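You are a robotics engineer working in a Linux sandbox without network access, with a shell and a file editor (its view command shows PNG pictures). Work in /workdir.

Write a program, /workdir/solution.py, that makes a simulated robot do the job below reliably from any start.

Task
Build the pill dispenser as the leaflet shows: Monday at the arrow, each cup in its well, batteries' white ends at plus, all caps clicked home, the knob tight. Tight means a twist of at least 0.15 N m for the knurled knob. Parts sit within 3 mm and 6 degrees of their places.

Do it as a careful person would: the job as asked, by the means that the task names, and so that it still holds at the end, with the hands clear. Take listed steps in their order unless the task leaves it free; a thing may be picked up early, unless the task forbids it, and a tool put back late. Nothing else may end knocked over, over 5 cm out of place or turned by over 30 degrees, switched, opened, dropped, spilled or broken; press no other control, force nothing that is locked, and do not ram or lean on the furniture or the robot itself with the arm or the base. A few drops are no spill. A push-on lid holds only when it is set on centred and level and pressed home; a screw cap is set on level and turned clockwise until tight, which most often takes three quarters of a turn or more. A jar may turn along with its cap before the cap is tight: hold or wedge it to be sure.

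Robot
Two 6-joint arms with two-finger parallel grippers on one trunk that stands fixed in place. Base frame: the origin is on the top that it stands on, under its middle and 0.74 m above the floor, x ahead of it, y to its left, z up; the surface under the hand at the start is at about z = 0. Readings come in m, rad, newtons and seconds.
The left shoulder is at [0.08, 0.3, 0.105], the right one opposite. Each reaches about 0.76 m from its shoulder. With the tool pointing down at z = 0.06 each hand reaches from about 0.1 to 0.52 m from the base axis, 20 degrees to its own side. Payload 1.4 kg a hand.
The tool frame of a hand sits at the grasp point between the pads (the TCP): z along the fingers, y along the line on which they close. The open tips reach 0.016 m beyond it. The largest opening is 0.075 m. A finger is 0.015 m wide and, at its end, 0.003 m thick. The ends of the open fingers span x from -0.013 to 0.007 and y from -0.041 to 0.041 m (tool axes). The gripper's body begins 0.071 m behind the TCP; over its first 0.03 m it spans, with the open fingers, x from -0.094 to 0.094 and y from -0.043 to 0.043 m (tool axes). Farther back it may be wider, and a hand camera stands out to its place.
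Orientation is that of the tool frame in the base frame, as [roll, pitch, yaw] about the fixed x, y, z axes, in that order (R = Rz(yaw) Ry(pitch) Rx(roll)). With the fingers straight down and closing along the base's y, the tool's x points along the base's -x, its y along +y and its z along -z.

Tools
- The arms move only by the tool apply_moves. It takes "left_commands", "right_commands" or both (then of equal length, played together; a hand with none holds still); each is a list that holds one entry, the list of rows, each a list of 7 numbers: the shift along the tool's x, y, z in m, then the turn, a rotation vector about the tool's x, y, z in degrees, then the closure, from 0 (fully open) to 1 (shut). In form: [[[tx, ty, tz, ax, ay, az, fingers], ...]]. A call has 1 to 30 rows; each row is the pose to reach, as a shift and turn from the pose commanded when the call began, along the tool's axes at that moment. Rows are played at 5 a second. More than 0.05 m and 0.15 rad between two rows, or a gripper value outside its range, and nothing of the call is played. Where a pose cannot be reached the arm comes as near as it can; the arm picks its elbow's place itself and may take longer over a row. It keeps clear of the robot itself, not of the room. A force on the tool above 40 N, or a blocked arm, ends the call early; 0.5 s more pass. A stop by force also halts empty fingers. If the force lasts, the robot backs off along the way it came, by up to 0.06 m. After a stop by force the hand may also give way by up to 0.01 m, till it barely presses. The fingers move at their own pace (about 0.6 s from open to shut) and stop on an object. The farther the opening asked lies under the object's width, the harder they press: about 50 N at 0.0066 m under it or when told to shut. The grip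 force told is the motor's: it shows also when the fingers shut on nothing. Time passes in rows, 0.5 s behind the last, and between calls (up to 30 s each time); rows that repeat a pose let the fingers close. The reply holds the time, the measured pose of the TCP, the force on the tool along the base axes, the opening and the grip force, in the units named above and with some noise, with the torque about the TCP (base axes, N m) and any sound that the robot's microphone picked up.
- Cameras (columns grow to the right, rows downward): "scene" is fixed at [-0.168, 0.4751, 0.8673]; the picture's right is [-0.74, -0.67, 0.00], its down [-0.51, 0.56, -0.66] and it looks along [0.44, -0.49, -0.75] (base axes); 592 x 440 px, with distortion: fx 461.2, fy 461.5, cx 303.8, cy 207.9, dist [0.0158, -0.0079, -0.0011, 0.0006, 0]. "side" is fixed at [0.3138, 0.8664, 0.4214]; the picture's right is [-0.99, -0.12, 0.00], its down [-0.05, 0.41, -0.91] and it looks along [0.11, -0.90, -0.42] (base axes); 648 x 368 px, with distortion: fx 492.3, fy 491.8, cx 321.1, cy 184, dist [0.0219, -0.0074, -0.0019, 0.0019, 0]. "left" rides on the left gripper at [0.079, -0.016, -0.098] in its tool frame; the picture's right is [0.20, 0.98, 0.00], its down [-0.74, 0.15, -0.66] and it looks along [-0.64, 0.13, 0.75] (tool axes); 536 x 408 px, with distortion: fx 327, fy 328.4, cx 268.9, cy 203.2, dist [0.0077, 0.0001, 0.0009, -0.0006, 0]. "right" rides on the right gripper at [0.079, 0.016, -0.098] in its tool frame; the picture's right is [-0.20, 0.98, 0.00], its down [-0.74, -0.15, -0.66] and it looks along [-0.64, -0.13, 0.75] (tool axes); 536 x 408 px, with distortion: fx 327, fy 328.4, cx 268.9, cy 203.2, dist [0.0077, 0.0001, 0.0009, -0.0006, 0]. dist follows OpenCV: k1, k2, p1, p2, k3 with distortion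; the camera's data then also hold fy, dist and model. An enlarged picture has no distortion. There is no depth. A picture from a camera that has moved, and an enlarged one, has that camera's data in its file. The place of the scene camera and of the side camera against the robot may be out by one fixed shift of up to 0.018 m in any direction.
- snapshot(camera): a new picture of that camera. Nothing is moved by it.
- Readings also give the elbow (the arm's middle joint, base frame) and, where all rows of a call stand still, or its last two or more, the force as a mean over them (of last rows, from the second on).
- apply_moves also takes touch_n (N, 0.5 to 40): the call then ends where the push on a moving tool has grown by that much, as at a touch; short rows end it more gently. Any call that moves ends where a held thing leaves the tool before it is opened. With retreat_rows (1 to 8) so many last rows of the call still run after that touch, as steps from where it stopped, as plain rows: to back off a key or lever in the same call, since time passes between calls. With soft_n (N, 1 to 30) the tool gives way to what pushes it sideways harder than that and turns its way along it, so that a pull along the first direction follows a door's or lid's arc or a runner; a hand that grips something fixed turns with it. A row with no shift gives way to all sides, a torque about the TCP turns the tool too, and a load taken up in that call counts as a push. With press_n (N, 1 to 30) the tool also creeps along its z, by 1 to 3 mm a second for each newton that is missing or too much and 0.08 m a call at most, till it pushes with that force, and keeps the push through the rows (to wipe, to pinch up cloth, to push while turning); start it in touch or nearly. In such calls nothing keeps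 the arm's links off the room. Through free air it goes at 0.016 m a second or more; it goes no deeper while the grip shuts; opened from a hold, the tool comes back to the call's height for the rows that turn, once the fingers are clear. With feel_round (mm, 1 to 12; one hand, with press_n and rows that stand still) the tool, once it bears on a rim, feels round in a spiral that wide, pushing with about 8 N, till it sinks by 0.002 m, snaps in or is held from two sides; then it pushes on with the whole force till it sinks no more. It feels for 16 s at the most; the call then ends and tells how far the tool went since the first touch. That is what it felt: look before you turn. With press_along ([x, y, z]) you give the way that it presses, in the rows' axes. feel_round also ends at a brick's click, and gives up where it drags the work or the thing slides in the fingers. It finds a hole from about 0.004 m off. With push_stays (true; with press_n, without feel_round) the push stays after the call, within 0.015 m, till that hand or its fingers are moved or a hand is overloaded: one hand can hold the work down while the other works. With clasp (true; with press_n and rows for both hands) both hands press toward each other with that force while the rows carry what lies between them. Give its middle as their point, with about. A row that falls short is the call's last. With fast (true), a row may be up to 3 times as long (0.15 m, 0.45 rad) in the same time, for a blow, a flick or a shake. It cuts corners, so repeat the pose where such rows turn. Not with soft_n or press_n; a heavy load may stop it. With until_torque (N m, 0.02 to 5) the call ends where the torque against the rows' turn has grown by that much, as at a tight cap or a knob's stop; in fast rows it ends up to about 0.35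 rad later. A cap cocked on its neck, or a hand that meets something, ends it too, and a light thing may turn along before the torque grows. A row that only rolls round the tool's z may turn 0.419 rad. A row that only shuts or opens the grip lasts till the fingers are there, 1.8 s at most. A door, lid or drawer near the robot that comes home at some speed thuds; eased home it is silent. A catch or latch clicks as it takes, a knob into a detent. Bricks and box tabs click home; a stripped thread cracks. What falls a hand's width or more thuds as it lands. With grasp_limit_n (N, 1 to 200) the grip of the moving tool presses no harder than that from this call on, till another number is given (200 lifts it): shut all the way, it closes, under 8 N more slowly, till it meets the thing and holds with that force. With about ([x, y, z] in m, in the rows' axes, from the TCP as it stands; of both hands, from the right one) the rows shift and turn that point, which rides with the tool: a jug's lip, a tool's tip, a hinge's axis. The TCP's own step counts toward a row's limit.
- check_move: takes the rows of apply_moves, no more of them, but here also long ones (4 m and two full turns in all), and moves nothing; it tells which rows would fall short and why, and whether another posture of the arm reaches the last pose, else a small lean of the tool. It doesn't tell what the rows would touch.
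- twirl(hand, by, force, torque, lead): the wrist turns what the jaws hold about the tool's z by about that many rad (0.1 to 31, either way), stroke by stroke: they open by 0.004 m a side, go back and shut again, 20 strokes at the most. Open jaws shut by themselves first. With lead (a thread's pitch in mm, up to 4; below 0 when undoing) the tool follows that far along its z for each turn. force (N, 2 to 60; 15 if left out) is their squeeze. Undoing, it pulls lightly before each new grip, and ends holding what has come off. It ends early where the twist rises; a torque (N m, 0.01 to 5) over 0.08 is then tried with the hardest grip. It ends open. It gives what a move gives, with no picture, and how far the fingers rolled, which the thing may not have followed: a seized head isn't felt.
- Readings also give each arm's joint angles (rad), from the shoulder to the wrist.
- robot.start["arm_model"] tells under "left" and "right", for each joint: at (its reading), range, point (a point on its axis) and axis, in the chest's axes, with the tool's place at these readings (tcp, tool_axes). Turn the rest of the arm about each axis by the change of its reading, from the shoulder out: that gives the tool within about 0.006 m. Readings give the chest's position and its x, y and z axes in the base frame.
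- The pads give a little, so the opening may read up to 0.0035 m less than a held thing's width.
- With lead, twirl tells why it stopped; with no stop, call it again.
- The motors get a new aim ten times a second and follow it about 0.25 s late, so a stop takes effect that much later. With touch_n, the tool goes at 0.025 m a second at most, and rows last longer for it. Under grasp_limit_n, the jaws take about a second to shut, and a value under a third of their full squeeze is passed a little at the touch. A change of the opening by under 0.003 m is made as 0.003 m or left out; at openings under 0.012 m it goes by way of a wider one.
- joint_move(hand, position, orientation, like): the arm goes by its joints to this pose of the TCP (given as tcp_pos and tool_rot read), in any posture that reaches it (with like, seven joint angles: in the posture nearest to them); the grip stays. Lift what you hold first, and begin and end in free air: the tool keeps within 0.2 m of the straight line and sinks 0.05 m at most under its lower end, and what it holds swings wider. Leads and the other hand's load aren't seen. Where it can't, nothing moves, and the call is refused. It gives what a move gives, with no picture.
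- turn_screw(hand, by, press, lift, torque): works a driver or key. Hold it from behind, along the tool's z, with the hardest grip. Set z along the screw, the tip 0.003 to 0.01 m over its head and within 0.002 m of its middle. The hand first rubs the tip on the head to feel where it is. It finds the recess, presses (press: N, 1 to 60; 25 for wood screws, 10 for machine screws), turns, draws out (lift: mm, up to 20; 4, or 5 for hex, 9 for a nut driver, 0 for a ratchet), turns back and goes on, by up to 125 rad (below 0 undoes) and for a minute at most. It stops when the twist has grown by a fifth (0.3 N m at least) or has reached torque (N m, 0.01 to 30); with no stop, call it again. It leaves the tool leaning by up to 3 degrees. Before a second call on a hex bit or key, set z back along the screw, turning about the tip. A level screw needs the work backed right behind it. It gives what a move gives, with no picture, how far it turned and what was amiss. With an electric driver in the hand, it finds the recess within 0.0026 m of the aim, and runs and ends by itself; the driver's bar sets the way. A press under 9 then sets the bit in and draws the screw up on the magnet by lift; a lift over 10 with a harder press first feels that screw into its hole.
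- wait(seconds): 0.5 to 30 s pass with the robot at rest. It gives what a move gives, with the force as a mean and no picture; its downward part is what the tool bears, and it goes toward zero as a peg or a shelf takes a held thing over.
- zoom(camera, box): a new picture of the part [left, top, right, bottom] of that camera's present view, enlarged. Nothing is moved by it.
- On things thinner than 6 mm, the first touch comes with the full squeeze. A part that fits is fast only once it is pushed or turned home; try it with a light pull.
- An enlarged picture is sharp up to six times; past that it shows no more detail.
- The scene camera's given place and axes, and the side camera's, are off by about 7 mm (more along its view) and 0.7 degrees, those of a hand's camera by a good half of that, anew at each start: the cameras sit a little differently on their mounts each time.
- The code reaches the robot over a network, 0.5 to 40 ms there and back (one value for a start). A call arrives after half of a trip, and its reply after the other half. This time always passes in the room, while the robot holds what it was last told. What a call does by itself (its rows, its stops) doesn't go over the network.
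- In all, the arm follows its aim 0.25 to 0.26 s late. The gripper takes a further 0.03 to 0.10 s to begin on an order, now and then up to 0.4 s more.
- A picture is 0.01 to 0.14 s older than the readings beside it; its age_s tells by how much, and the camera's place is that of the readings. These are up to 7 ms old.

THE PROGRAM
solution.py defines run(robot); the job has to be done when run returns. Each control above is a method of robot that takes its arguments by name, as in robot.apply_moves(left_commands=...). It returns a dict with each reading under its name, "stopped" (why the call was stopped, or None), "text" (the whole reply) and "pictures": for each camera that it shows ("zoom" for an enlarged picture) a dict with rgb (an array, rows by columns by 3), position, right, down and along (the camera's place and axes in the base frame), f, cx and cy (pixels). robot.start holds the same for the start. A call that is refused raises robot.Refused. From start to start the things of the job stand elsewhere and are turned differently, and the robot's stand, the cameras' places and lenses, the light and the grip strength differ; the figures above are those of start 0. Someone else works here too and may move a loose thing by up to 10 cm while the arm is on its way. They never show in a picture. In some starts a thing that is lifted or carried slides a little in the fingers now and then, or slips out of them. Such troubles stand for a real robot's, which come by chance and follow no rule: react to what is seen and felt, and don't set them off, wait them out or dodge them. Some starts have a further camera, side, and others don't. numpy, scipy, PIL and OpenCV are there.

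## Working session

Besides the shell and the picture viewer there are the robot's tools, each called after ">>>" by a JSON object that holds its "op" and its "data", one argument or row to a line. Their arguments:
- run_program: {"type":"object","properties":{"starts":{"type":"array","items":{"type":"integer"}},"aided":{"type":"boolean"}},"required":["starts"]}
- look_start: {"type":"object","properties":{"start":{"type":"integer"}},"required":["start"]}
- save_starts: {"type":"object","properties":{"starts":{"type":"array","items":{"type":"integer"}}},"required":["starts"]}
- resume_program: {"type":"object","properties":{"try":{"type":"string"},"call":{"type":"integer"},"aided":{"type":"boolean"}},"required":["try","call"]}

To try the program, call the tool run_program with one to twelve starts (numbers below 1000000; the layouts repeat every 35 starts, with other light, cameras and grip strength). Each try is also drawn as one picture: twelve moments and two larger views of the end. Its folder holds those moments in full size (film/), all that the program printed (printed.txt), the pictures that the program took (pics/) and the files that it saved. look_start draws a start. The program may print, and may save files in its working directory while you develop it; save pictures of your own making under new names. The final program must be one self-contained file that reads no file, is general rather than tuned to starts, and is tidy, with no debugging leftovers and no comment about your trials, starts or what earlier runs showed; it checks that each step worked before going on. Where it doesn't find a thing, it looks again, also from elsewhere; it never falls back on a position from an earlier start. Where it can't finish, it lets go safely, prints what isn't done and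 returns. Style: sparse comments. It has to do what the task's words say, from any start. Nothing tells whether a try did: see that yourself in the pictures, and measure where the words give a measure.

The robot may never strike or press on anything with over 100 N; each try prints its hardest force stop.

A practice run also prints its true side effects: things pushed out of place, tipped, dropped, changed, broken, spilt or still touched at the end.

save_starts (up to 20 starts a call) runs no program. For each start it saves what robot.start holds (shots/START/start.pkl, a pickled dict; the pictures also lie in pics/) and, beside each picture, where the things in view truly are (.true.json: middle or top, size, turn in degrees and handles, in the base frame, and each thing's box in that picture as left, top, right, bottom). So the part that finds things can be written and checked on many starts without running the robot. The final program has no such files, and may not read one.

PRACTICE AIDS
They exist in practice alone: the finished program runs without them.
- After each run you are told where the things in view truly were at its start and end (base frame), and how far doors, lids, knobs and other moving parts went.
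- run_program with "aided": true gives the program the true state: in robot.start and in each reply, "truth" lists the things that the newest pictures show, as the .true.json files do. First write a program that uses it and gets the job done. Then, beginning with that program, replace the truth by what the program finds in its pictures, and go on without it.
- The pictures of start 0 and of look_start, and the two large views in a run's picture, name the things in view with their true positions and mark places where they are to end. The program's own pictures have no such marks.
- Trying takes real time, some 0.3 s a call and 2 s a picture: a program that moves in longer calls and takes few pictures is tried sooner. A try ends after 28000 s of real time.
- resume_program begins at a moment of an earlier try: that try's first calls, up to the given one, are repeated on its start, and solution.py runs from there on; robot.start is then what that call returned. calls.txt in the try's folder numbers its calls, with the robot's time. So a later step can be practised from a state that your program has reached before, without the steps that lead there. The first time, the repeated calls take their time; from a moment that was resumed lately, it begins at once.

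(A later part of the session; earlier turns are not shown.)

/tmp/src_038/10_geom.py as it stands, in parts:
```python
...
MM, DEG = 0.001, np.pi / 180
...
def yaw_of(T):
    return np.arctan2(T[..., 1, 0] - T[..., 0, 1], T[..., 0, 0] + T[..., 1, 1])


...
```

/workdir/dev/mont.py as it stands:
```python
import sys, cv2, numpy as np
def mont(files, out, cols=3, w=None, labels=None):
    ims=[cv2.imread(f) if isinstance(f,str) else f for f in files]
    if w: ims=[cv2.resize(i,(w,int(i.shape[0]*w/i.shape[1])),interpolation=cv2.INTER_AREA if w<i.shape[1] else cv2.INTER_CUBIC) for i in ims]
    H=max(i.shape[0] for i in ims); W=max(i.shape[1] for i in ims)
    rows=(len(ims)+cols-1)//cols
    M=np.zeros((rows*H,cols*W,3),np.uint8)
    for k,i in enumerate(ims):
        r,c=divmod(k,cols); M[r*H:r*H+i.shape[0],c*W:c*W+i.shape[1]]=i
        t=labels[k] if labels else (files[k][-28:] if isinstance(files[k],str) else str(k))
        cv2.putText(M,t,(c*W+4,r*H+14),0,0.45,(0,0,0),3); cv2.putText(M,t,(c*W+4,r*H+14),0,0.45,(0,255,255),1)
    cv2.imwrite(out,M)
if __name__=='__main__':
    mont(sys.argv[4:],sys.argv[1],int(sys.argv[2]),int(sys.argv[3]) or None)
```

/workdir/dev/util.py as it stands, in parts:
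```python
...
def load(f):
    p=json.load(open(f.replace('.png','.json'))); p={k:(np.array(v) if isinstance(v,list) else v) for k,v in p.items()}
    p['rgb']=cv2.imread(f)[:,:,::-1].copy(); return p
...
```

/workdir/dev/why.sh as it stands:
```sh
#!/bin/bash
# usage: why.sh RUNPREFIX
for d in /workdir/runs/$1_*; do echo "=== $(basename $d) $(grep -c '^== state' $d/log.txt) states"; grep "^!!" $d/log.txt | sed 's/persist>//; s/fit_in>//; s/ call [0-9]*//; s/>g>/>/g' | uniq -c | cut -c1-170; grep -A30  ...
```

>>> {"op": "run_program", "data": {
  "starts": [142,143,148,150,151,152,154,156,159,161,162,163]
}}

```text
start 142: the program ran to its end; ended at 1132 s after 1715 calls; force stops 0; side effects: none; picture: runs/041_start142/film.png
truly, at the start (base frame, m): dispenser base middle [0.362, 0.113, 0.05], turned -90.0 degrees; monday dose cup middle [0.362, -0.109, 0.016], turned -101.0 degrees; tuesday dose cup middle [0.191, -0.054, 0.016], turned -100.0 degrees; wednesday dose cup middle [0.232, -0.192, 0.016], turned 167.0 degrees; thursday dose cup middle [0.298, -0.089, 0.016], turned -97.0 degrees; friday dose cup middle [0.296, -0.179, 0.016], turned -127.0 degrees; saturday dose cup middle [0.24, -0.292, 0.016], turned -161.0 degrees; sunday dose cup middle [0.273, -0.015, 0.016], turned 24.0 degrees; cup wheel middle [0.405, 0.365, 0.015], turned -43.0 degrees; dispenser cover middle [0.512, -0.248, 0.029], turned 15.0 degrees; cover washer middle [0.426, -0.051, 0.013], turned -79.0 degrees; dispenser battery middle [0.125, 0.053, 0.007], turned -27.0 degrees; dispenser battery middle [0.132, -0.075, 0.007], turned 43.0 degrees; battery hatch middle [0.157, 0.159, 0.011], turned -123.0 degrees; alarm lens middle [0.09, 0.452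, 0.012], turned -77.0 degrees; window lid middle [0.238, 0.314, 0.012], turned 14.0 degrees
truly, at the end (base frame, m): dispenser base middle [0.362, 0.114, 0.05], turned -90.0 degrees; monday dose cup middle [0.346, 0.114, 0.05], turned -69.0 degrees; tuesday dose cup middle [0.368, 0.071, 0.05], turned -71.0 degrees; wednesday dose cup middle [0.414, 0.061, 0.05], turned -160.0 degrees; thursday dose cup middle [0.453, 0.09, 0.05], turned -85.0 degrees; friday dose cup middle [0.452, 0.138, 0.05], turned 45.0 degrees; saturday dose cup middle [0.414, 0.168, 0.05], turned -51.0 degrees; sunday dose cup middle [0.368, 0.158, 0.05], turned 124.0 degrees; cup wheel middle [0.402, 0.114, 0.045], turned -90.0 degrees; dispenser cover middle [0.395, 0.114, 0.057], turned -90.0 degrees; cover washer middle [0.402, 0.114, 0.087], turned -69.0 degrees; dispenser battery middle [0.28, 0.15, 0.037], turned -90.0 degrees; dispenser battery middle [0.251, 0.15, 0.037], turned -90.0 degrees; battery hatch middle [0.265, 0.15, 0.038], turned -90.0 degrees; alarm lens middle [0.28, 0.064, 0.04], turned -126.0 degrees; window lid middle [0.346, 0.114, 0.082], turned 90.0 degrees

start 143: the program ran to its end; ended at 1135 s after 1607 calls; force stops 0; side effects: none; picture: runs/041_start143/film.png
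truly, at the start (base frame, m): dispenser base middle [0.342, -0.369, 0.05], turned 89.0 degrees; monday dose cup middle [0.263, -0.61, 0.016], turned 76.0 degrees; tuesday dose cup middle [0.091, -0.458, 0.016], turned 46.0 degrees; wednesday dose cup middle [0.254, -0.714, 0.016], turned 46.0 degrees; thursday dose cup middle [0.362, -0.535, 0.016], turned -65.0 degrees; friday dose cup middle [0.1, -0.58, 0.016], turned -163.0 degrees; saturday dose cup middle [0.252, -0.785, 0.016], turned -138.0 degrees; sunday dose cup middle [0.26, -0.507, 0.016], turned -108.0 degrees; cup wheel middle [0.351, -0.154, 0.015], turned 93.0 degrees; dispenser cover middle [0.487, -0.748, 0.029], turned -93.0 degrees; cover washer middle [0.44, -0.544, 0.013], turned -103.0 degrees; dispenser battery middle [0.536, -0.047, 0.007], turned -150.0 degrees; dispenser battery middle [0.176, -0.013, 0.007], turned 104.0 degrees; battery hatch middle [0.067, -0.144, 0.011], turned -130.0 degrees; alarm lens middle [0.534, 0.027, 0.012], turned -67.0 degrees; window lid middle [0.267, 0.074, 0.012], turned 154.0 degrees
truly, at the end (base frame, m): dispenser base middle [0.342, -0.369, 0.05], turned 88.0 degrees; monday dose cup middle [0.357, -0.368, 0.05], turned 127.0 degrees; tuesday dose cup middle [0.337, -0.324, 0.05], turned 167.0 degrees; wednesday dose cup middle [0.29, -0.314, 0.05], turned 123.0 degrees; thursday dose cup middle [0.252, -0.344, 0.05], turned 15.0 degrees; friday dose cup middle [0.252, -0.392, 0.05], turned -113.0 degrees; saturday dose cup middle [0.29, -0.422, 0.05], turned -30.0 degrees; sunday dose cup middle [0.336, -0.411, 0.05], turned -78.0 degrees; cup wheel middle [0.302, -0.368, 0.045], turned 90.0 degrees; dispenser cover middle [0.309, -0.368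, 0.057], turned 89.0 degrees; cover washer middle [0.302, -0.368, 0.087], turned -90.0 degrees; dispenser battery middle [0.451, -0.408, 0.037], turned 88.0 degrees; dispenser battery middle [0.422, -0.407, 0.037], turned 89.0 degrees; battery hatch middle [0.437, -0.407, 0.038], turned -91.0 degrees; alarm lens middle [0.425, -0.321, 0.04], turned -40.0 degrees; window lid middle [0.358, -0.369, 0.082], turned 89.0 degrees

start 148: the program ran to its end; ended at 1609 s after 2152 calls; force stops 0; side effects: none; picture: runs/041_start148/film.png
truly, at the start (base frame, m): dispenser base middle [0.36, 0.12, 0.05], turned -90.0 degrees; monday dose cup middle [0.251, -0.086, 0.016], turned -9.0 degrees; tuesday dose cup middle [0.303, -0.072, 0.016], turned 85.0 degrees; wednesday dose cup middle [0.347, -0.226, 0.016], turned -122.0 degrees; thursday dose cup middle [0.408, -0.096, 0.016], turned 44.0 degrees; friday dose cup middle [0.144, -0.082, 0.016], turned -164.0 degrees; saturday dose cup middle [0.29, -0.166, 0.016], turned 48.0 degrees; sunday dose cup middle [0.364, -0.005, 0.016], turned -84.0 degrees; cup wheel middle [0.399, 0.342, 0.015], turned -50.0 degrees; dispenser cover middle [0.506, -0.253, 0.029], turned -23.0 degrees; cover washer middle [0.474, -0.03, 0.013], turned -85.0 degrees; dispenser battery middle [0.29, 0.527, 0.007], turned 65.0 degrees; dispenser battery middle [0.142, 0.042, 0.007], turned 173.0 degrees; battery hatch middle [0.21, 0.353, 0.011], turned -30.0 degrees; alarm lens middle [0.13, 0.483, 0.012], turned -79.0 degrees; window lid middle [0.136, 0.152, 0.012], turned 43.0 degrees
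truly, at the end (base frame, m): dispenser base middle [0.36, 0.12, 0.05], turned -90.0 degrees; monday dose cup middle [0.345, 0.12, 0.05], turned 30.0 degrees; tuesday dose cup middle [0.366, 0.077, 0.05], turned 126.0 degrees; wednesday dose cup middle [0.412, 0.066, 0.05], turned -2.0 degrees; thursday dose cup middle [0.451, 0.095, 0.05], turned 53.0 degrees; friday dose cup middle [0.451, 0.144, 0.05], turned -94.0 degrees; saturday dose cup middle [0.413, 0.173, 0.05], turned 9.0 degrees; sunday dose cup middle [0.366, 0.164, 0.05], turned 29.0 degrees; cup wheel middle [0.4, 0.12, 0.045], turned -90.0 degrees; dispenser cover middle [0.394, 0.12, 0.057], turned -90.0 degrees; cover washer middle [0.4, 0.12, 0.087], turned -97.0 degrees; dispenser battery middle [0.278, 0.156, 0.037], turned -90.0 degrees; dispenser battery middle [0.249, 0.156, 0.038], turned -91.0 degrees; battery hatch middle [0.264, 0.156, 0.038], turned -90.0 degrees; alarm lens middle [0.278, 0.07, 0.04], turned 141.0 degrees; window lid middle [0.345, 0.12, 0.082], turned -180.0 degrees

start 150: the program ran to its end; ended at 1065 s after 1611 calls; force stops 0; side effects: none; picture: runs/041_start150/film.png
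truly, at the start (base frame, m): dispenser base middle [0.361, 0.007, 0.05], turned -92.0 degrees; monday dose cup middle [0.327, -0.261, 0.016], turned -86.0 degrees; tuesday dose cup middle [0.19, -0.075, 0.016], turned -10.0 degrees; wednesday dose cup middle [0.257, -0.217, 0.016], turned -22.0 degrees; thursday dose cup middle [0.327, -0.147, 0.016], turned 103.0 degrees; friday dose cup middle [0.243, -0.322, 0.016], turned 10.0 degrees; saturday dose cup middle [0.336, -0.334, 0.016], turned 170.0 degrees; sunday dose cup middle [0.225, -0.147, 0.016], turned -177.0 degrees; cup wheel middle [0.415, 0.245, 0.015], turned -50.0 degrees; dispenser cover middle [0.47, -0.323, 0.029], turned 175.0 degrees; cover washer middle [0.446, -0.15, 0.013], turned -78.0 degrees; dispenser battery middle [0.196, 0.15, 0.007], turned 177.0 degrees; dispenser battery middle [0.139, 0.033, 0.007], turned 83.0 degrees; battery hatch middle [0.202, 0.461, 0.011], turned -38.0 degrees; alarm lens middle [0.244, 0.364, 0.012], turned -136.0 degrees; window lid middle [0.097, 0.177, 0.012], turned 116.0 degrees
truly, at the end (base frame, m): dispenser base middle [0.362, 0.008, 0.05], turned -91.0 degrees; monday dose cup middle [0.346, 0.007, 0.05], turned -64.0 degrees; tuesday dose cup middle [0.368, -0.036, 0.05], turned 22.0 degrees; wednesday dose cup middle [0.416, -0.046, 0.05], turned 40.0 degrees; thursday dose cup middle [0.453, -0.016, 0.05], turned 52.0 degrees; friday dose cup middle [0.452, 0.033, 0.05], turned 151.0 degrees; saturday dose cup middle [0.414, 0.062, 0.05], turned -48.0 degrees; sunday dose cup middle [0.367, 0.05, 0.05], turned -156.0 degrees; cup wheel middle [0.402, 0.008, 0.045], turned -89.0 degrees; dispenser cover middle [0.395, 0.007, 0.057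], turned -91.0 degrees; cover washer middle [0.401, 0.007, 0.087], turned -63.0 degrees; dispenser battery middle [0.281, 0.046, 0.037], turned -91.0 degrees; dispenser battery middle [0.252, 0.046, 0.037], turned -91.0 degrees; battery hatch middle [0.266, 0.046, 0.038], turned -91.0 degrees; alarm lens middle [0.279, -0.04, 0.04], turned -167.0 degrees; window lid middle [0.346, 0.008, 0.082], turned 88.0 degrees

start 151: the program ran to its end; ended at 1188 s after 1766 calls; force stops 0; side effects: none; picture: runs/041_start151/film.png
truly, at the start (base frame, m): dispenser base middle [0.36, -0.386, 0.05], turned -90.0 degrees; monday dose cup middle [0.305, -0.627, 0.016], turned -55.0 degrees; tuesday dose cup middle [0.129, -0.434, 0.016], turned 179.0 degrees; wednesday dose cup middle [0.26, -0.7, 0.016], turned 7.0 degrees; thursday dose cup middle [0.377, -0.539, 0.016], turned -105.0 degrees; friday dose cup middle [0.089, -0.553, 0.016], turned 2.0 degrees; saturday dose cup middle [0.36, -0.708, 0.016], turned 177.0 degrees; sunday dose cup middle [0.361, -0.6, 0.016], turned -74.0 degrees; cup wheel middle [0.39, -0.145, 0.015], turned -32.0 degrees; dispenser cover middle [0.516, -0.699, 0.029], turned 100.0 degrees; cover washer middle [0.452, -0.526, 0.013], turned -89.0 degrees; dispenser battery middle [0.147, -0.305, 0.007], turned -45.0 degrees; dispenser battery middle [0.174, -0.418, 0.007], turned -90.0 degrees; battery hatch middle [0.069, -0.135, 0.011], turned 117.0 degrees; alarm lens middle [0.517, 0.042, 0.012], turned 155.0 degrees; window lid middle [0.271, 0.085, 0.012], turned -65.0 degrees
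truly, at the end (base frame, m): dispenser base middle [0.361, -0.386, 0.05], turned -90.0 degrees; monday dose cup middle [0.345, -0.384, 0.05], turned -66.0 degrees; tuesday dose cup middle [0.365, -0.429, 0.05], turned 168.0 degrees; wednesday dose cup middle [0.411, -0.44, 0.05], turned 45.0 degrees; thursday dose cup middle [0.45, -0.412, 0.05], turned -58.0 degrees; friday dose cup middle [0.452, -0.364, 0.05], turned 89.0 degrees; saturday dose cup middle [0.415, -0.332, 0.05], turned -134.0 degrees; sunday dose cup middle [0.367, -0.342, 0.05], turned 25.0 degrees; cup wheel middle [0.4, -0.386, 0.045], turned -92.0 degrees; dispenser cover middle [0.394, -0.386, 0.057], turned -91.0 degrees; dispenser battery middle [0.279, -0.35, 0.037], turned -91.0 degrees; dispenser battery middle [0.25, -0.349, 0.037], turned -91.0 degrees; battery hatch middle [0.265, -0.349, 0.038], turned -91.0 degrees; alarm lens middle [0.278, -0.435, 0.04], turned 14.0 degrees; window lid middle [0.345, -0.385, 0.082], turned -91.0 degrees; knurled knob middle [0.401, -0.386, 0.098], turned -119.0 degrees

start 152: the program ran to its end; ended at 1114 s after 1638 calls; force stops 0; side effects: none; picture: runs/041_start152/film.png
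truly, at the start (base frame, m): dispenser base middle [0.36, 0.12, 0.05], turned -90.0 degrees; monday dose cup middle [0.257, -0.16, 0.016], turned 179.0 degrees; tuesday dose cup middle [0.189, -0.035, 0.016], turned 132.0 degrees; wednesday dose cup middle [0.095, -0.056, 0.016], turned 127.0 degrees; thursday dose cup middle [0.356, -0.078, 0.016], turned -105.0 degrees; friday dose cup middle [0.302, -0.1, 0.016], turned -92.0 degrees; saturday dose cup middle [0.313, -0.162, 0.016], turned -101.0 degrees; sunday dose cup middle [0.319, -0.011, 0.016], turned -120.0 degrees; cup wheel middle [0.393, 0.354, 0.015], turned -173.0 degrees; dispenser cover middle [0.467, -0.248, 0.029], turned -21.0 degrees; cover washer middle [0.444, -0.064, 0.013], turned -88.0 degrees; dispenser battery middle [0.253, -0.04, 0.007], turned 56.0 degrees; dispenser battery middle [0.298, 0.535, 0.007], turned 42.0 degrees; battery hatch middle [0.125, 0.503, 0.011], turned 22.0 degrees; alarm lens middle [0.156, 0.392, 0.012], turned 89.0 degrees; window lid middle [0.134, 0.184, 0.012], turned 52.0 degrees
truly, at the end (base frame, m): dispenser base middle [0.36, 0.12, 0.05], turned -90.0 degrees; monday dose cup middle [0.345, 0.124, 0.05], turned -63.0 degrees; tuesday dose cup middle [0.363, 0.079, 0.05], turned 168.0 degrees; wednesday dose cup middle [0.409, 0.066, 0.05], turned -157.0 degrees; thursday dose cup middle [0.449, 0.093, 0.05], turned -60.0 degrees; friday dose cup middle [0.453, 0.141, 0.05], turned -85.0 degrees; saturday dose cup middle [0.416, 0.173, 0.05], turned -2.0 degrees; sunday dose cup middle [0.369, 0.166, 0.05], turned -44.0 degrees; cup wheel middle [0.4, 0.121, 0.045], turned -94.0 degrees; dispenser cover middle [0.394, 0.12, 0.057], turned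 -90.0 degrees; dispenser battery middle [0.278, 0.156, 0.037], turned -90.0 degrees; dispenser battery middle [0.249, 0.156, 0.037], turned -90.0 degrees; battery hatch middle [0.264, 0.156, 0.038], turned -90.0 degrees; alarm lens middle [0.278, 0.07, 0.04], turned -31.0 degrees; window lid middle [0.344, 0.12, 0.082], turned 90.0 degrees; knurled knob middle [0.4, 0.121, 0.098], turned -104.0 degrees

start 154: the program ran to its end; ended at 1102 s after 1653 calls; force stops 0; side effects: none; picture: runs/041_start154/film.png
truly, at the start (base frame, m): dispenser base middle [0.36, -0.18, 0.05], turned -90.0 degrees; monday dose cup middle [0.314, -0.46, 0.016], turned -17.0 degrees; tuesday dose cup middle [0.245, -0.336, 0.016], turned 161.0 degrees; wednesday dose cup middle [0.222, -0.478, 0.016], turned 129.0 degrees; thursday dose cup middle [0.372, -0.34, 0.016], turned -110.0 degrees; friday dose cup middle [0.164, -0.282, 0.016], turned -28.0 degrees; saturday dose cup middle [0.287, -0.583, 0.016], turned 146.0 degrees; sunday dose cup middle [0.303, -0.324, 0.016], turned 39.0 degrees; cup wheel middle [0.396, 0.047, 0.015], turned -63.0 degrees; dispenser cover middle [0.518, -0.551, 0.029], turned -159.0 degrees; cover washer middle [0.466, -0.362, 0.013], turned -70.0 degrees; dispenser battery middle [0.137, -0.064, 0.007], turned -31.0 degrees; dispenser battery middle [0.379, 0.233, 0.007], turned -106.0 degrees; battery hatch middle [0.113, 0.017, 0.011], turned -91.0 degrees; alarm lens middle [0.114, 0.161, 0.012], turned 91.0 degrees; window lid middle [0.211, 0.135, 0.012], turned 21.0 degrees
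truly, at the end (base frame, m): dispenser base middle [0.36, -0.18, 0.05], turned -90.0 degrees; monday dose cup middle [0.345, -0.181, 0.05], turned -19.0 degrees; tuesday dose cup middle [0.365, -0.225, 0.05], turned 121.0 degrees; wednesday dose cup middle [0.414, -0.234, 0.05], turned -162.0 degrees; thursday dose cup middle [0.451, -0.204, 0.05], turned -100.0 degrees; friday dose cup middle [0.45, -0.156, 0.05], turned 133.0 degrees; saturday dose cup middle [0.411, -0.126, 0.05], turned -164.0 degrees; sunday dose cup middle [0.364, -0.138, 0.05], turned 79.0 degrees; cup wheel middle [0.4, -0.18, 0.045], turned -89.0 degrees; dispenser cover middle [0.394, -0.18, 0.057], turned -90.0 degrees; cover washer middle [0.4, -0.18, 0.087], turned -47.0 degrees; dispenser battery middle [0.249, -0.144, 0.037], turned -90.0 degrees; dispenser battery middle [0.278, -0.144, 0.037], turned -90.0 degrees; battery hatch middle [0.264, -0.144, 0.038], turned -90.0 degrees; alarm lens middle [0.278, -0.23, 0.04], turned -89.0 degrees; window lid middle [0.344, -0.181, 0.082], turned -89.0 degrees

start 156: the program ran to its end; ended at 1142 s after 1634 calls; force stops 0; side effects: none; picture: runs/041_start156/film.png
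truly, at the start (base frame, m): dispenser base middle [0.367, 0.035, 0.05], turned -94.0 degrees; monday dose cup middle [0.309, -0.231, 0.016], turned -89.0 degrees; tuesday dose cup middle [0.1, -0.085, 0.016], turned -16.0 degrees; wednesday dose cup middle [0.217, -0.356, 0.016], turned -95.0 degrees; thursday dose cup middle [0.397, -0.102, 0.016], turned -124.0 degrees; friday dose cup middle [0.228, -0.217, 0.016], turned 164.0 degrees; saturday dose cup middle [0.209, -0.306, 0.016], turned -73.0 degrees; sunday dose cup middle [0.182, 0.008, 0.016], turned -39.0 degrees; cup wheel middle [0.365, 0.259, 0.015], turned -174.0 degrees; dispenser cover middle [0.519, -0.335, 0.029], turned 136.0 degrees; cover washer middle [0.46, -0.107, 0.013], turned -82.0 degrees; dispenser battery middle [0.122, 0.054, 0.007], turned -101.0 degrees; dispenser battery middle [0.452, 0.472, 0.007], turned 10.0 degrees; battery hatch middle [0.178, 0.419, 0.011], turned -102.0 degrees; alarm lens middle [0.172, -0.052, 0.012], turned -59.0 degrees; window lid middle [0.309, 0.402, 0.012], turned 133.0 degrees
truly, at the end (base frame, m): dispenser base middle [0.367, 0.036, 0.05], turned -93.0 degrees; monday dose cup middle [0.352, 0.037, 0.05], turned 0.0 degrees; tuesday dose cup middle [0.371, -0.008, 0.05], turned 31.0 degrees; wednesday dose cup middle [0.416, -0.02, 0.05], turned 32.0 degrees; thursday dose cup middle [0.456, 0.007, 0.05], turned -149.0 degrees; friday dose cup middle [0.459, 0.056, 0.05], turned -157.0 degrees; saturday dose cup middle [0.423, 0.087, 0.05], turned -76.0 degrees; sunday dose cup middle [0.375, 0.08, 0.05], turned -51.0 degrees; cup wheel middle [0.407, 0.034, 0.045], turned -93.0 degrees; dispenser cover middle [0.401, 0.035, 0.057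], turned -93.0 degrees; cover washer middle [0.407, 0.034, 0.087], turned -65.0 degrees; dispenser battery middle [0.259, 0.079, 0.037], turned -94.0 degrees; dispenser battery middle [0.288, 0.077, 0.037], turned -93.0 degrees; battery hatch middle [0.273, 0.078, 0.038], turned 87.0 degrees; alarm lens middle [0.282, -0.009, 0.04], turned -44.0 degrees; window lid middle [0.352, 0.037, 0.082], turned 88.0 degrees

start 159: the program ran to its end; ended at 1228 s after 1976 calls; force stops 0; side effects: none; picture: runs/041_start159/film.png
truly, at the start (base frame, m): dispenser base middle [0.36, 0.12, 0.05], turned -90.0 degrees; monday dose cup middle [0.278, -0.134, 0.016], turned -79.0 degrees; tuesday dose cup middle [0.067, 0.07, 0.016], turned -122.0 degrees; wednesday dose cup middle [0.096, -0.111, 0.016], turned -102.0 degrees; thursday dose cup middle [0.38, -0.071, 0.016], turned -130.0 degrees; friday dose cup middle [0.155, -0.113, 0.016], turned 38.0 degrees; saturday dose cup middle [0.181, -0.195, 0.016], turned -146.0 degrees; sunday dose cup middle [0.307, -0.066, 0.016], turned 115.0 degrees; cup wheel middle [0.395, 0.371, 0.015], turned -61.0 degrees; dispenser cover middle [0.551, -0.246, 0.029], turned 144.0 degrees; cover washer middle [0.472, -0.063, 0.013], turned -71.0 degrees; dispenser battery middle [0.24, -0.021, 0.007], turned -124.0 degrees; dispenser battery middle [0.14, 0.112, 0.007], turned 134.0 degrees; battery hatch middle [0.184, 0.475, 0.011], turned -78.0 degrees; alarm lens middle [0.248, 0.302, 0.012], turned 108.0 degrees; window lid middle [0.328, 0.594, 0.012], turned 32.0 degrees
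truly, at the end (base frame, m): dispenser base middle [0.36, 0.121, 0.05], turned -90.0 degrees; monday dose cup middle [0.345, 0.121, 0.05], turned 3.0 degrees; tuesday dose cup middle [0.366, 0.078, 0.05], turned 49.0 degrees; wednesday dose cup middle [0.413, 0.067, 0.05], turned -3.0 degrees; thursday dose cup middle [0.451, 0.097, 0.05], turned -80.0 degrees; friday dose cup middle [0.45, 0.145, 0.05], turned 109.0 degrees; saturday dose cup middle [0.412, 0.175, 0.05], turned -54.0 degrees; sunday dose cup middle [0.365, 0.164, 0.05], turned 175.0 degrees; cup wheel middle [0.4, 0.121, 0.045], turned -90.0 degrees; dispenser cover middle [0.394, 0.121, 0.057], turned -89.0 degrees; cover washer middle [0.4, 0.121, 0.087], turned -51.0 degrees; dispenser battery middle [0.249, 0.156, 0.037], turned -90.0 degrees; battery hatch middle [0.264, 0.156, 0.038], turned 91.0 degrees; alarm lens middle [0.278, 0.07, 0.04], turned 38.0 degrees; window lid middle [0.344, 0.12, 0.082], turned 1.0 degrees; knurled knob middle [0.4, 0.121, 0.098], turned -20.0 degrees

start 161: the program ran to its end; ended at 1129 s after 1658 calls; force stops 0; side effects: none; picture: runs/041_start161/film.png
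truly, at the start (base frame, m): dispenser base middle [0.337, -0.197, 0.05], turned -92.0 degrees; monday dose cup middle [0.345, -0.449, 0.016], turned -4.0 degrees; tuesday dose cup middle [0.128, -0.166, 0.016], turned -144.0 degrees; wednesday dose cup middle [0.156, -0.483, 0.016], turned 147.0 degrees; thursday dose cup middle [0.349, -0.341, 0.016], turned -78.0 degrees; friday dose cup middle [0.215, -0.352, 0.016], turned -66.0 degrees; saturday dose cup middle [0.226, -0.478, 0.016], turned 146.0 degrees; sunday dose cup middle [0.158, -0.307, 0.016], turned 147.0 degrees; cup wheel middle [0.412, 0.04, 0.015], turned -48.0 degrees; dispenser cover middle [0.533, -0.54, 0.029], turned 111.0 degrees; cover washer middle [0.441, -0.384, 0.013], turned -101.0 degrees; dispenser battery middle [0.177, 0.181, 0.007], turned -154.0 degrees; dispenser battery middle [0.103, 0.059, 0.007], turned 49.0 degrees; battery hatch middle [0.234, 0.074, 0.011], turned -70.0 degrees; alarm lens middle [0.342, 0.207, 0.012], turned -139.0 degrees; window lid middle [0.186, -0.053, 0.012], turned 86.0 degrees
truly, at the end (base frame, m): dispenser base middle [0.337, -0.197, 0.05], turned -92.0 degrees; monday dose cup middle [0.322, -0.197, 0.05], turned 14.0 degrees; tuesday dose cup middle [0.342, -0.24, 0.05], turned -175.0 degrees; wednesday dose cup middle [0.388, -0.252, 0.05], turned 155.0 degrees; thursday dose cup middle [0.426, -0.223, 0.05], turned -19.0 degrees; friday dose cup middle [0.427, -0.175, 0.05], turned 13.0 degrees; saturday dose cup middle [0.39, -0.144, 0.05], turned -136.0 degrees; sunday dose cup middle [0.343, -0.154, 0.05], turned -15.0 degrees; cup wheel middle [0.377, -0.198, 0.045], turned -91.0 degrees; dispenser cover middle [0.371,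 -0.197, 0.057], turned -91.0 degrees; cover washer middle [0.377, -0.199, 0.087], turned -71.0 degrees; dispenser battery middle [0.228, -0.157, 0.037], turned -92.0 degrees; dispenser battery middle [0.257, -0.158, 0.037], turned -92.0 degrees; battery hatch middle [0.242, -0.158, 0.038], turned -92.0 degrees; alarm lens middle [0.253, -0.244, 0.04], turned 79.0 degrees; window lid middle [0.321, -0.196, 0.082], turned -1.0 degrees

start 162: the program ran to its end; ended at 1180 s after 1686 calls; force stops 0; side effects: none; picture: runs/041_start162/film.png
truly, at the start (base frame, m): dispenser base middle [0.36, -0.08, 0.05], turned -90.0 degrees; monday dose cup middle [0.245, -0.309, 0.016], turned -40.0 degrees; tuesday dose cup middle [0.155, -0.197, 0.016], turned 4.0 degrees; wednesday dose cup middle [0.18, -0.456, 0.016], turned -149.0 degrees; thursday dose cup middle [0.398, -0.277, 0.016], turned -90.0 degrees; friday dose cup middle [0.153, -0.264, 0.016], turned 9.0 degrees; saturday dose cup middle [0.348, -0.354, 0.016], turned -66.0 degrees; sunday dose cup middle [0.276, -0.251, 0.016], turned -70.0 degrees; cup wheel middle [0.388, 0.159, 0.015], turned -69.0 degrees; dispenser cover middle [0.479, -0.409, 0.029], turned 178.0 degrees; cover washer middle [0.484, -0.23, 0.013], turned -91.0 degrees; dispenser battery middle [0.221, 0.288, 0.007], turned -76.0 degrees; dispenser battery middle [0.2, 0.049, 0.007], turned -3.0 degrees; battery hatch middle [0.116, 0.097, 0.011], turned -74.0 degrees; alarm lens middle [0.198, 0.381, 0.012], turned -7.0 degrees; window lid middle [0.456, 0.38, 0.012], turned -35.0 degrees
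truly, at the end (base frame, m): dispenser base middle [0.361, -0.079, 0.05], turned -89.0 degrees; monday dose cup middle [0.346, -0.08, 0.05], turned -30.0 degrees; tuesday dose cup middle [0.367, -0.123, 0.05], turned 2.0 degrees; wednesday dose cup middle [0.414, -0.132, 0.05], turned -107.0 degrees; thursday dose cup middle [0.451, -0.101, 0.05], turned -80.0 degrees; friday dose cup middle [0.45, -0.053, 0.05], turned -41.0 degrees; saturday dose cup middle [0.412, -0.025, 0.05], turned 6.0 degrees; sunday dose cup middle [0.365, -0.036, 0.05], turned -38.0 degrees; cup wheel middle [0.401, -0.079, 0.045], turned -89.0 degrees; dispenser cover middle [0.394, -0.078, 0.057], turned -89.0 degrees; cover washer middle [0.4, -0.078, 0.087], turned -113.0 degrees; dispenser battery middle [0.25, -0.044, 0.037], turned -89.0 degrees; dispenser battery middle [0.279, -0.044, 0.037], turned -89.0 degrees; battery hatch middle [0.265, -0.044, 0.038], turned -90.0 degrees; alarm lens middle [0.28, -0.13, 0.04], turned -27.0 degrees; window lid middle [0.344, -0.079, 0.082], turned -179.0 degrees

start 163: the program ran to its end; ended at 1089 s after 1651 calls; force stops 0; side effects: none; picture: runs/041_start163/film.png
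truly, at the start (base frame, m): dispenser base middle [0.368, -0.088, 0.05], turned -88.0 degrees; monday dose cup middle [0.285, -0.361, 0.016], turned -101.0 degrees; tuesday dose cup middle [0.185, -0.131, 0.016], turned 143.0 degrees; wednesday dose cup middle [0.219, -0.413, 0.016], turned -157.0 degrees; thursday dose cup middle [0.432, -0.234, 0.016], turned 173.0 degrees; friday dose cup middle [0.154, -0.268, 0.016], turned 111.0 degrees; saturday dose cup middle [0.342, -0.458, 0.016], turned 32.0 degrees; sunday dose cup middle [0.277, -0.236, 0.016], turned 162.0 degrees; cup wheel middle [0.4, 0.146, 0.015], turned -39.0 degrees; dispenser cover middle [0.511, -0.413, 0.029], turned -92.0 degrees; cover washer middle [0.351, -0.306, 0.013], turned -114.0 degrees; dispenser battery middle [0.113, -0.059, 0.007], turned -26.0 degrees; dispenser battery middle [0.178, -0.021, 0.007], turned 129.0 degrees; battery hatch middle [0.231, 0.108, 0.011], turned 110.0 degrees; alarm lens middle [0.104, 0.141, 0.012], turned 11.0 degrees; window lid middle [0.325, 0.319, 0.012], turned -50.0 degrees
truly, at the end (base frame, m): dispenser base middle [0.369, -0.088, 0.05], turned -88.0 degrees; monday dose cup middle [0.353, -0.086, 0.05], turned -21.0 degrees; tuesday dose cup middle [0.374, -0.13, 0.05], turned 102.0 degrees; wednesday dose cup middle [0.421, -0.14, 0.05], turned -77.0 degrees; thursday dose cup middle [0.459, -0.11, 0.05], turned -117.0 degrees; friday dose cup middle [0.459, -0.062, 0.05], turned 61.0 degrees; saturday dose cup middle [0.422, -0.032, 0.05], turned 105.0 degrees; sunday dose cup middle [0.374, -0.043, 0.05], turned -168.0 degrees; cup wheel middle [0.408, -0.087, 0.045], turned -90.0 degrees; dispenser cover middle [0.402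, -0.087, 0.057], turned -89.0 degrees; cover washer middle [0.408, -0.087, 0.087], turned -36.0 degrees; dispenser battery middle [0.286, -0.054, 0.037], turned -88.0 degrees; dispenser battery middle [0.257, -0.055, 0.037], turned -89.0 degrees; battery hatch middle [0.272, -0.055, 0.038], turned 92.0 degrees; alarm lens middle [0.288, -0.14, 0.04], turned -127.0 degrees; window lid middle [0.353, -0.088, 0.082], turned -88.0 degrees
```

```bash
cd /workdir; dev/why.sh 041; ls start0/pics; python - <<'EOF'
import json
d=json.load(open('/workdir/shots/0/pics/000_scene.true.json'))
d=d if isinstance(d,list) else d
print(type(d)); print(json.dumps(d)[:1800])
EOF
```

```text
=== 041_start142 18 states
      1 !! Lost('the Wednesday cup is not where it was') set_in>fetch>grasp>sight_part
=== 041_start143 18 states
      1 !! Lost('the alarm lens is not where it was') set_in>fetch>grasp>sight_part
=== 041_start148 18 states
      1 !! Lost('the base is not where it was') set_in>insert>sight_seat>sight_host
      1 !! Lost('the cover is not where it was') set_in>insert>travel>play
=== 041_start150 18 states
=== 041_start151 18 states
=== 041_start152 18 states
=== 041_start154 18 states
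      1 !! Trouble('something is in the way') set_in>fetch>grasp>approach
      1 !! Lost('the Monday cup is not where it was') set_in>fetch>grasp>sight_part
=== 041_start156 18 states
      1 !! Lost('the alarm lens is not where it was') set_in>fetch>grasp>sight_part
=== 041_start159 18 states
      1 !! InVain("the cover doesn't go in") set_in>insert
=== 041_start161 18 states
      1 !! Lost('the battery is not where it was') set_in>fetch>grasp>sight_part
=== 041_start162 18 states
      1 !! Trouble('the alarm lens is hidden') set_in>fetch>grasp>sight_part
      1 !! Lost('the alarm lens is not where it was') set_in>fetch>grasp>sight_part
=== 041_start163 18 states
      1 !! Lost('the Saturday cup is not where it was') set_in>fetch>grasp>sight_part
000_left.json
000_left.png
000_right.json
000_right.png
000_scene.json
000_scene.png
000_side.json
000_side.png
<class 'dict'>
{"time_s": 0.0, "things": [{"name": "dispenser base", "centre": [0.36, -0.08, 0.05], "size": [0.184, 0.264, 0.1], "yaw": -90.0, "tilt": 0, "foot_top_z": [0.0, 0.1], "box": [250, 173, 361, 260]}, {"name": "monday dose cup", "centre": [0.221, -0.29, 0.016], "size": [0.03, 0.03, 0.032], "yaw": 18.0, "tilt": 0, "foot_top_z": [0.0, 0.032], "box": [389, 183, 402, 199]}, {"name": "tuesday dose cup", "centre": [0.146, -0.115, 0.016], "size": [0.03, 0.03, 0.032], "yaw": -148.0, "tilt": 0, "foot_top_z": [0.0, 0.032], "box": [371, 239, 385, 258]}, {"name": "wednesday dose cup", "centre": [0.205, -0.412, 0.016], "size": [0.03, 0.03, 0.032], "yaw": 9.0, "tilt": 0, "foot_top_z": [0.0, 0.032], "box": [421, 162, 433, 178]}, {"name": "thursday dose cup", "centre": [0.369, -0.247, 0.016], "size": [0.03, 0.03, 0.032], "yaw": -166.0, "tilt": 0, "foot_top_z": [0.0, 0.032], "box": [333, 165, 345, 181]}, {"name": "friday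 dose cup", "centre": [0.142, -0.291, 0.016], "size": [0.03, 0.03, 0.032], "yaw": -119.0, "tilt": 0, "foot_top_z": [0.0, 0.032], "box": [415, 199, 429, 216]}, {"name": "saturday dose cup", "centre": [0.316, -0.409, 0.016], "size": [0.03, 0.03, 0.032], "yaw": -12.0, "tilt": 0, "foot_top_z": [0.0, 0.032], "box": [386, 144, 398, 160]}, {"name": "sunday dose cup", "centre": [0.199, -0.237, 0.016], "size": [0.03, 0.03, 0.032], "yaw": -107.0, "tilt": 0, "foot_top_z": [0.0, 0.032], "box": [383, 199, 397, 216]}, {"name": "cup wheel", "centre": [0.415, 0.145, 0.015], "size": [0.16, 0.16, 0.03], "yaw": -50.0, "tilt": 0, "foot_top_z": [0.0, 0.03], "box": [180, 229, 250, 274]}, {"name": "dispenser cover", "centre": [0.493, -0.46, 0.029], "size": [0.174, 0.187, 0.058], "yaw": -97.0, "tilt": 0, "foot_top_z": [0.0, 0.058], "box": [322, 92, 382, 139]}, {"name": "cover washer", "centre": [0.44
```

View /workdir/start0/pics/000_scene.png

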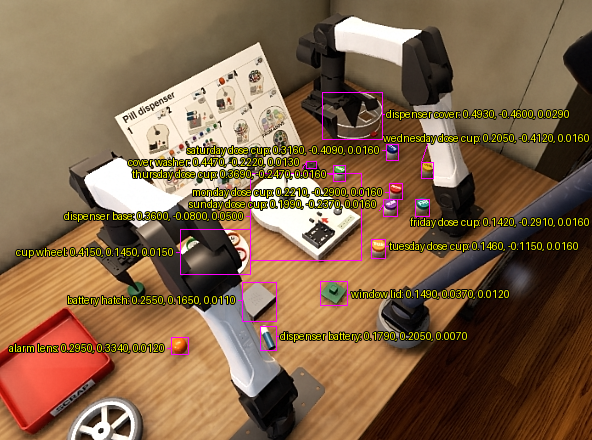

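```bash
cd /workdir; export OMP_NUM_THREADS=1 OPENBLAS_NUM_THREADS=1; cat > dev/t32.py <<'EOF'
exec(open('/workdir/dev/lib.py').read())
for d in sorted(glob.glob('/workdir/runs/041_*')+glob.glob('/workdir/runs/038_*')):
    out=[]
    for k in list(range(4,13)):
        try: st=pickle.load(open(f'{d}/state_{k}.pkl','rb'))
        except FileNotFoundError: continue
        out.append('%5.1f'%(yaw_of(st['parts'][5][0])/DEG))
    print(d[-12:],*out)
EOF
python dev/t32.py; awk '/^## cover/{p=1} p{print} /^== state 12/{exit}' runs/041_start159/log.txt | grep -v "check_move\|grip loose" | cut -c1-150 | head -110
```

```text
038_start105   0.0   0.7   1.5   1.1   0.7   1.0   1.6   1.0   1.0
038_start106   0.0  -0.9  -0.6  -1.0  -1.2  -1.4  -1.2  -1.4  -1.4
038_start109   0.0   0.8   1.7   0.4   0.2  -3.1  -3.3  -3.5  -3.5
038_start110   0.0  -0.0   0.2   0.8   0.7   0.1  -0.2  -0.3  -0.3
038_start111   0.0   0.2   0.5   0.9   1.1   0.4   0.0  -0.0  -0.0
038_start112   0.0   0.2   0.3   0.9  -0.2  -1.3  -0.9  -0.1  -0.1
038_start114
038_start118   0.0  -0.6  -0.9  -1.8  -2.8  -2.9  -1.8  -2.1  -2.1
038_start120   0.0   0.0  -0.2  -0.5  -0.9  -1.1  -0.8  -1.0  -1.0
038_start122   0.0   0.6   0.0   0.2   0.0  -0.1   0.1   0.1   0.1
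038_start123   0.0  -0.5  -0.3  -0.3  -0.7  -1.9  -3.1  -3.2  -3.2
038_start125   0.0   0.4   0.9   0.6   0.2   0.4  -1.2  -0.6  -0.6
041_start142   0.0  -0.1   0.2  -0.4  -0.2  -0.9  -0.6  -0.6  -0.6
041_start143   0.0   0.0   0.1  -0.1  -0.6   1.2   1.1   1.6   1.6
041_start148   0.0   0.9   0.4  -0.0  -0.6  -1.5  -1.6  -0.9  -0.9
041_start150   0.0   0.3   0.4   0.2   0.1   0.2  -0.5   1.6   1.6
041_start151   0.0   0.4   1.3   1.4  -0.1  -0.7  -0.8  -0.9  -0.9
041_start152   0.0   0.2   0.7  -0.7  -1.3  -4.5  -3.6  -4.2  -4.2
041_start154   0.0   1.6   1.7   1.7   1.9   2.0   0.5   1.0   1.0
041_start156   0.0  -0.1  -0.1  -0.3  -1.2  -0.4  -1.8  -0.9  -0.9
041_start159   0.0  -0.1   0.2  -0.3  -0.3  -0.7  -0.8  -0.2  -0.2
041_start161   0.0   0.5   0.1   0.2   1.4   0.9   1.7   1.6   1.6
041_start162   0.0   0.0   0.1   0.0  -0.2  -0.1  -0.1  -0.6  -0.6
041_start163   0.0  -0.1   0.1  -0.6  -0.3  -1.0  -0.7  -0.7  -0.7
## cover right tilt 36 shunned 0 final True call 1124 t 669 real 1462 cpu 106
  1128 refit cover 0.57 n 455 [  0.3  -2.8  -1.9 | -0.5  0.7  -0.0]
  1136 lower True to 15.5 [  0.3   0.6  15.3 |  0.0  0.1  -0.0] [5.1 1.5 0.2]
  1137 refit cover 0.58 n 583 [  0.4   0.7   0.7 | -0.5  0.7   0.0]
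  1143 lower True to 1.5 [ -0.3   1.7   1.1 | -0.0  0.2   0.2] [ 0.4 -0.3 -0.4]
  1149 refit cover 0.55 n 585 [ -0.0   0.2  -0.6 | -0.4  0.7  -0.0]
  took: gap 27.4 grip vs plan [  1.9   0.1   2.2 |  0.7 -0.1  -0.5]
  catch up right 0.10 [ -1.4  -2.6  -6.8 | -1.2  1.2   0.1]
  1155 grip 0.58 n 487 [  0.2   0.5  -0.1 |  0.4  0.0   1.2] gap 27.0
  1155 refit base 0.61 n 189 [ -1.4  -2.8  -0.3 | -0.0 -0.0   0.2]
    seen rel [  0.1  -3.6  83.6 | -1.0  1.2  -2.1] 
  1165 lower True to 33.5 [ -1.6   0.6  28.2 | -0.1  0.7   0.2] [7.2 8.2 1.8]
  1166 grip 0.53 n 462 [  0.1  -0.0   0.0 |  0.2 -0.0   0.3] gap 27.0
  1166 refit base 0.55 n 420 [  0.4   0.8   0.2 | -0.2 -0.0  -0.2]
    seen rel [ -2.3  -0.8  27.5 |  0.0  0.7   0.1] 
  1196 lower False to -6.5 [ -0.6  -1.1   7.3 |  0.1 -0.1   0.0] [ 0.6 -0.7  2.7]
  1206 lower True to 33.5 [  0.4  -0.6  29.0 | -0.6  0.1  -0.1] [ 1.4  0.5 -1.8]
  1207 grip 0.29 n 459 [  0.3   0.2  -0.7 |  0.0  0.8   0.1] gap 26.4
  1207 refit base 0.51 n 413 [ -0.0  -0.3   0.7 | -0.1 -0.0   0.0]
    seen rel [  0.5  -1.9  28.5 | -1.3  0.4  -0.4] 
  1241 lower False to -6.5 [ -0.9  -0.6   3.5 |  0.3  0.4  -0.0] [1.2 0.4 3.4]
  1251 lower True to 33.5 [ -1.0  -0.3  27.3 | -0.5  0.6   0.0] [6.  7.1 2.1]
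  1252 grip 0.27 n 447 [  0.4   0.1  -0.5 | -0.1  0.8   0.1] gap 26.5
  1252 refit base 0.52 n 421 [  0.1  -0.2  -0.1 | -0.1  0.0  -0.0]
    seen rel [ -1.6  -1.5  27.3 | -1.1  0.9   0.0] 
  1286 lower False to -6.5 [ -1.9  -1.7   3.6 | -0.2  0.5  -0.0] [2.5 1.8 6.2]
  1293 grip 0.27 n 370 [  0.6   0.1  -0.6 | -0.0  0.7   0.1] gap 26.5
  1293 refit base 0.37 n 450 [ -0.1  -0.4  -2.5 | -0.2  0.2   0.3]
    seen rel [ -1.5  -1.6   5.1 | -0.6  0.8  -1.6] 
  1297 lower True to 33.5 [ -0.7  -1.3  28.8 | -0.6  0.3   0.1] [3.6 4.3 0.5]
  1298 grip 0.27 n 447 [  0.2  -0.0  -0.2 | -0.1  0.1   0.0] gap 26.5
  1298 refit base 0.51 n 422 [  1.4  -0.4   2.6 | -0.1 -0.0  -0.4]
    seen rel [ -2.1  -2.1  26.2 | -0.7  0.6   0.5] 
  1330 lower False to -6.5 [ -1.0   1.0   3.6 |  0.5  0.2   0.0] [3.3 3.  4.9]
  1337 grip 0.27 n 370 [  0.5   0.1  -0.5 | -0.1  0.8   0.1] gap 26.5
  1337 refit base 0.39 n 455 [ -1.0  -0.2  -2.6 | -0.2  0.2   0.3]
    seen rel [ -1.6  -1.7   5.1 | -0.6  0.8  -1.2] 
  1343 lower True to 33.5 [  0.3   1.3  34.3 |  0.1 -0.1  -0.1] [2.1 1.3 1. ]
  1344 grip 0.31 n 456 [  0.3   0.1   0.1 | -0.2  0.2   0.1] gap 26.5
  1344 refit base 0.56 n 397 [  1.2  -0.5   1.5 | -0.2  0.0  -0.5]
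    seen rel [ -0.6   1.5  32.5 |  0.1  0.4   0.4] 
  1356 lower False to -6.5 [  3.1   2.6  31.2 |  0.9 -0.7   0.0] [2.5 2.1 3.1]
  1360 lower True to 33.5 [ -1.0  -1.3  27.8 | -0.6  0.5  -0.2] [ 5.7  6.1 -0.3]
  1361 grip 0.29 n 413 [ -0.1   0.0  -0.0 | -0.1  0.0   0.0] gap 26.5
  1361 refit base 0.55 n 414 [ -0.5   0.3   1.0 | -0.2  0.0   0.1]
    seen rel [ -0.7  -2.4  26.7 | -0.5  0.5  -0.3] 
  1393 lower False to -6.5 [ -0.5  -0.8   4.7 | -0.0  0.3  -0.1] [2.3 2.4 4.5]
  1400 grip 0.29 n 342 [  0.3   0.1  -0.4 | -0.0  0.5  -0.1] gap 26.5
  1400 refit base 0.38 n 463 [ -1.2  -0.2  -2.6 | -0.2  0.2   0.3]
    seen rel [ -2.1  -1.2   4.9 | -0.0  1.0  -1.4] 
  1406 lower True to 33.5 [ -0.2   0.0  32.3 | -0.0  0.0   0.1] [6.7 7.4 1.8]
  1407 grip 0.30 n 439 [  0.4   0.1  -0.1 | -0.2  0.3  -0.0] gap 26.5
  1407 refit base 0.55 n 401 [  0.5   0.1   1.2 | -0.2  0.0  -0.3]
    seen rel [ -0.6  -0.4  30.9 | -0.2  0.4   0.5] 
  1419 lower False to -6.5 [  0.1   1.0  30.7 |  0.3 -0.0   0.0] [3.5 2.8 4.5]
  1423 lower True to 33.5 [  2.2  -0.6  34.5 |  0.3 -0.4  -0.2] [-0.2 -0.8 -2.3]
  1424 grip 0.29 n 453 [ -0.0   0.0   0.0 | -0.1  0.0  -0.0] gap 26.5
  1424 refit base 0.58 n 392 [  0.1  -0.3   1.0 | -0.1  0.1   0.0]
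    seen rel [  2.9  -0.4  33.4 |  0.2 -0.4  -0.1] 
  1434 lower False to -6.5 [  0.4   0.8  27.1 |  0.1 -0.2  -0.0] [-0.4 -0.4  0.1]
!! InVain("the cover doesn't go in") persist>fit_in>set_in>insert call 1436
  catch up right 0.10 [ -4.6  -2.2  -9.3 | -0.3  2.2  -0.0]
  1444 grip 0.54 n 566 [  0.4   1.8   0.1 | -1.1  0.4   1.2] gap 26.5
  1454 lower True to 10.0 [ -0.5  -0.7   9.0 |  0.1  0.0  -0.2] [-1.8 -0.3  0.7]
  1468 lower False to -12.5 [  1.9   0.2  -2.8 | -0.1 -0.3  -0.0] [-0.4 -0.4  1.6]
  put down at [ 0.49 -0.25] call 1473
  1477 refit cover 0.64 n 428 [  0.0   0.0  -0.0 | -0.0  0.0  -0.0]
  1477 turn_cover 0.64 [  0.0   0.0  -0.0 | -0.0  0.0  -0.0] 
## cover right tilt 36 shunned 1 final True call 1479 t 846 real 1826 cpu 120
  1483 refit cover 0.61 n 464 [  0.4  -3.9  -2.8 | -0.6  0.5  -0.2]
  1491 lower True to 15.5 [  1.1   0.4  16.5 | -0.1 -0.1   0.0] [-0.9 -0.3  0.7]
  1492 refit cover 0.61 n 530 [ -0.1   0.4  -0.4 | -0.7  0.6  -0.3]
  1498 lower True to 1.5 [ -0.4   2.1   0.9 |  0.2  0.2   0.3] [2.7 0.5 1.1]
  1508 refit cover 0.60 n 598 [ -0.3  -0.0   0.4 | -0.7  0.6   0.3]
  took: gap 28.2 grip vs plan [  4.1  -0.2  -0.3 |  0.8  0.8  -0.8]
  catch up right 0.10 [ -1.4  -0.5  -5.5 | -0.8  0.7  -0.0]
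  1514 grip 0.58 n 413 [  0.1   0.2   0.4 | -2.0 -0.1  -2.0] gap 28.1
  1514 refit base 0.65 n 150 [ -0.6  -1.5  -0.9 | -0.1 -0.0   0.4]
    seen rel [  1.0  -1.9  82.8 | -0.1  0.5   1.8] 
  1524 lower True to 33.5 [  0.2  -0.5  33.3 | -0.2  0.1  -0.1] [3.8 4.4 0.5]
  1525 grip 0.60 n 423 [ -0.2   0.2   0.2 | -0.3  0.1  -0.4] gap 28.1
  1525 refit base 0.57 n 318 [  2.0   0.2   1.0 | -0.2  0.0  -0.4]
    seen rel [ -1.4  -1.3  32.1 | -0.1  0.1   0.7] 
  1563 lower False to -6.5 [ -1.4  -0.0  -1.2 |  0.1  0.2   0.0] [0.7 3.1 6.5]
  1570 grip 0.65 n 298 [  0.8   0.0  -1.2 | -1.2  0.4  -1.6] gap 28.1
  1570 refit base 0.39 n 462 [ -1.3   0.1  -1.3 | -0.2  0.3   0.0]
    seen rel [ -1.1  -0.6  -0.2 |  0.1  0.0   0.5] 
  1576 refit cover 0.67 n 192 [ -0.6  -1.7  -1.3 | -0.1  0.0   0.0]
  stays True
  1583 refit base 0.61 n 581 [ -1.9   3.1  -0.7 | -0.0  0.3   0.4]
  1583 refit cover 0.50 n 313 [  0.2   0.0  -0.1 | -0.1 -0.1   0.7]
  1583 turn_cover 0.50 [  0.2   0.0  -0.1 | -0.1 -0.1   0.7] 
  is_keyed True
  done 
== state 12 call 1583 t 904
```

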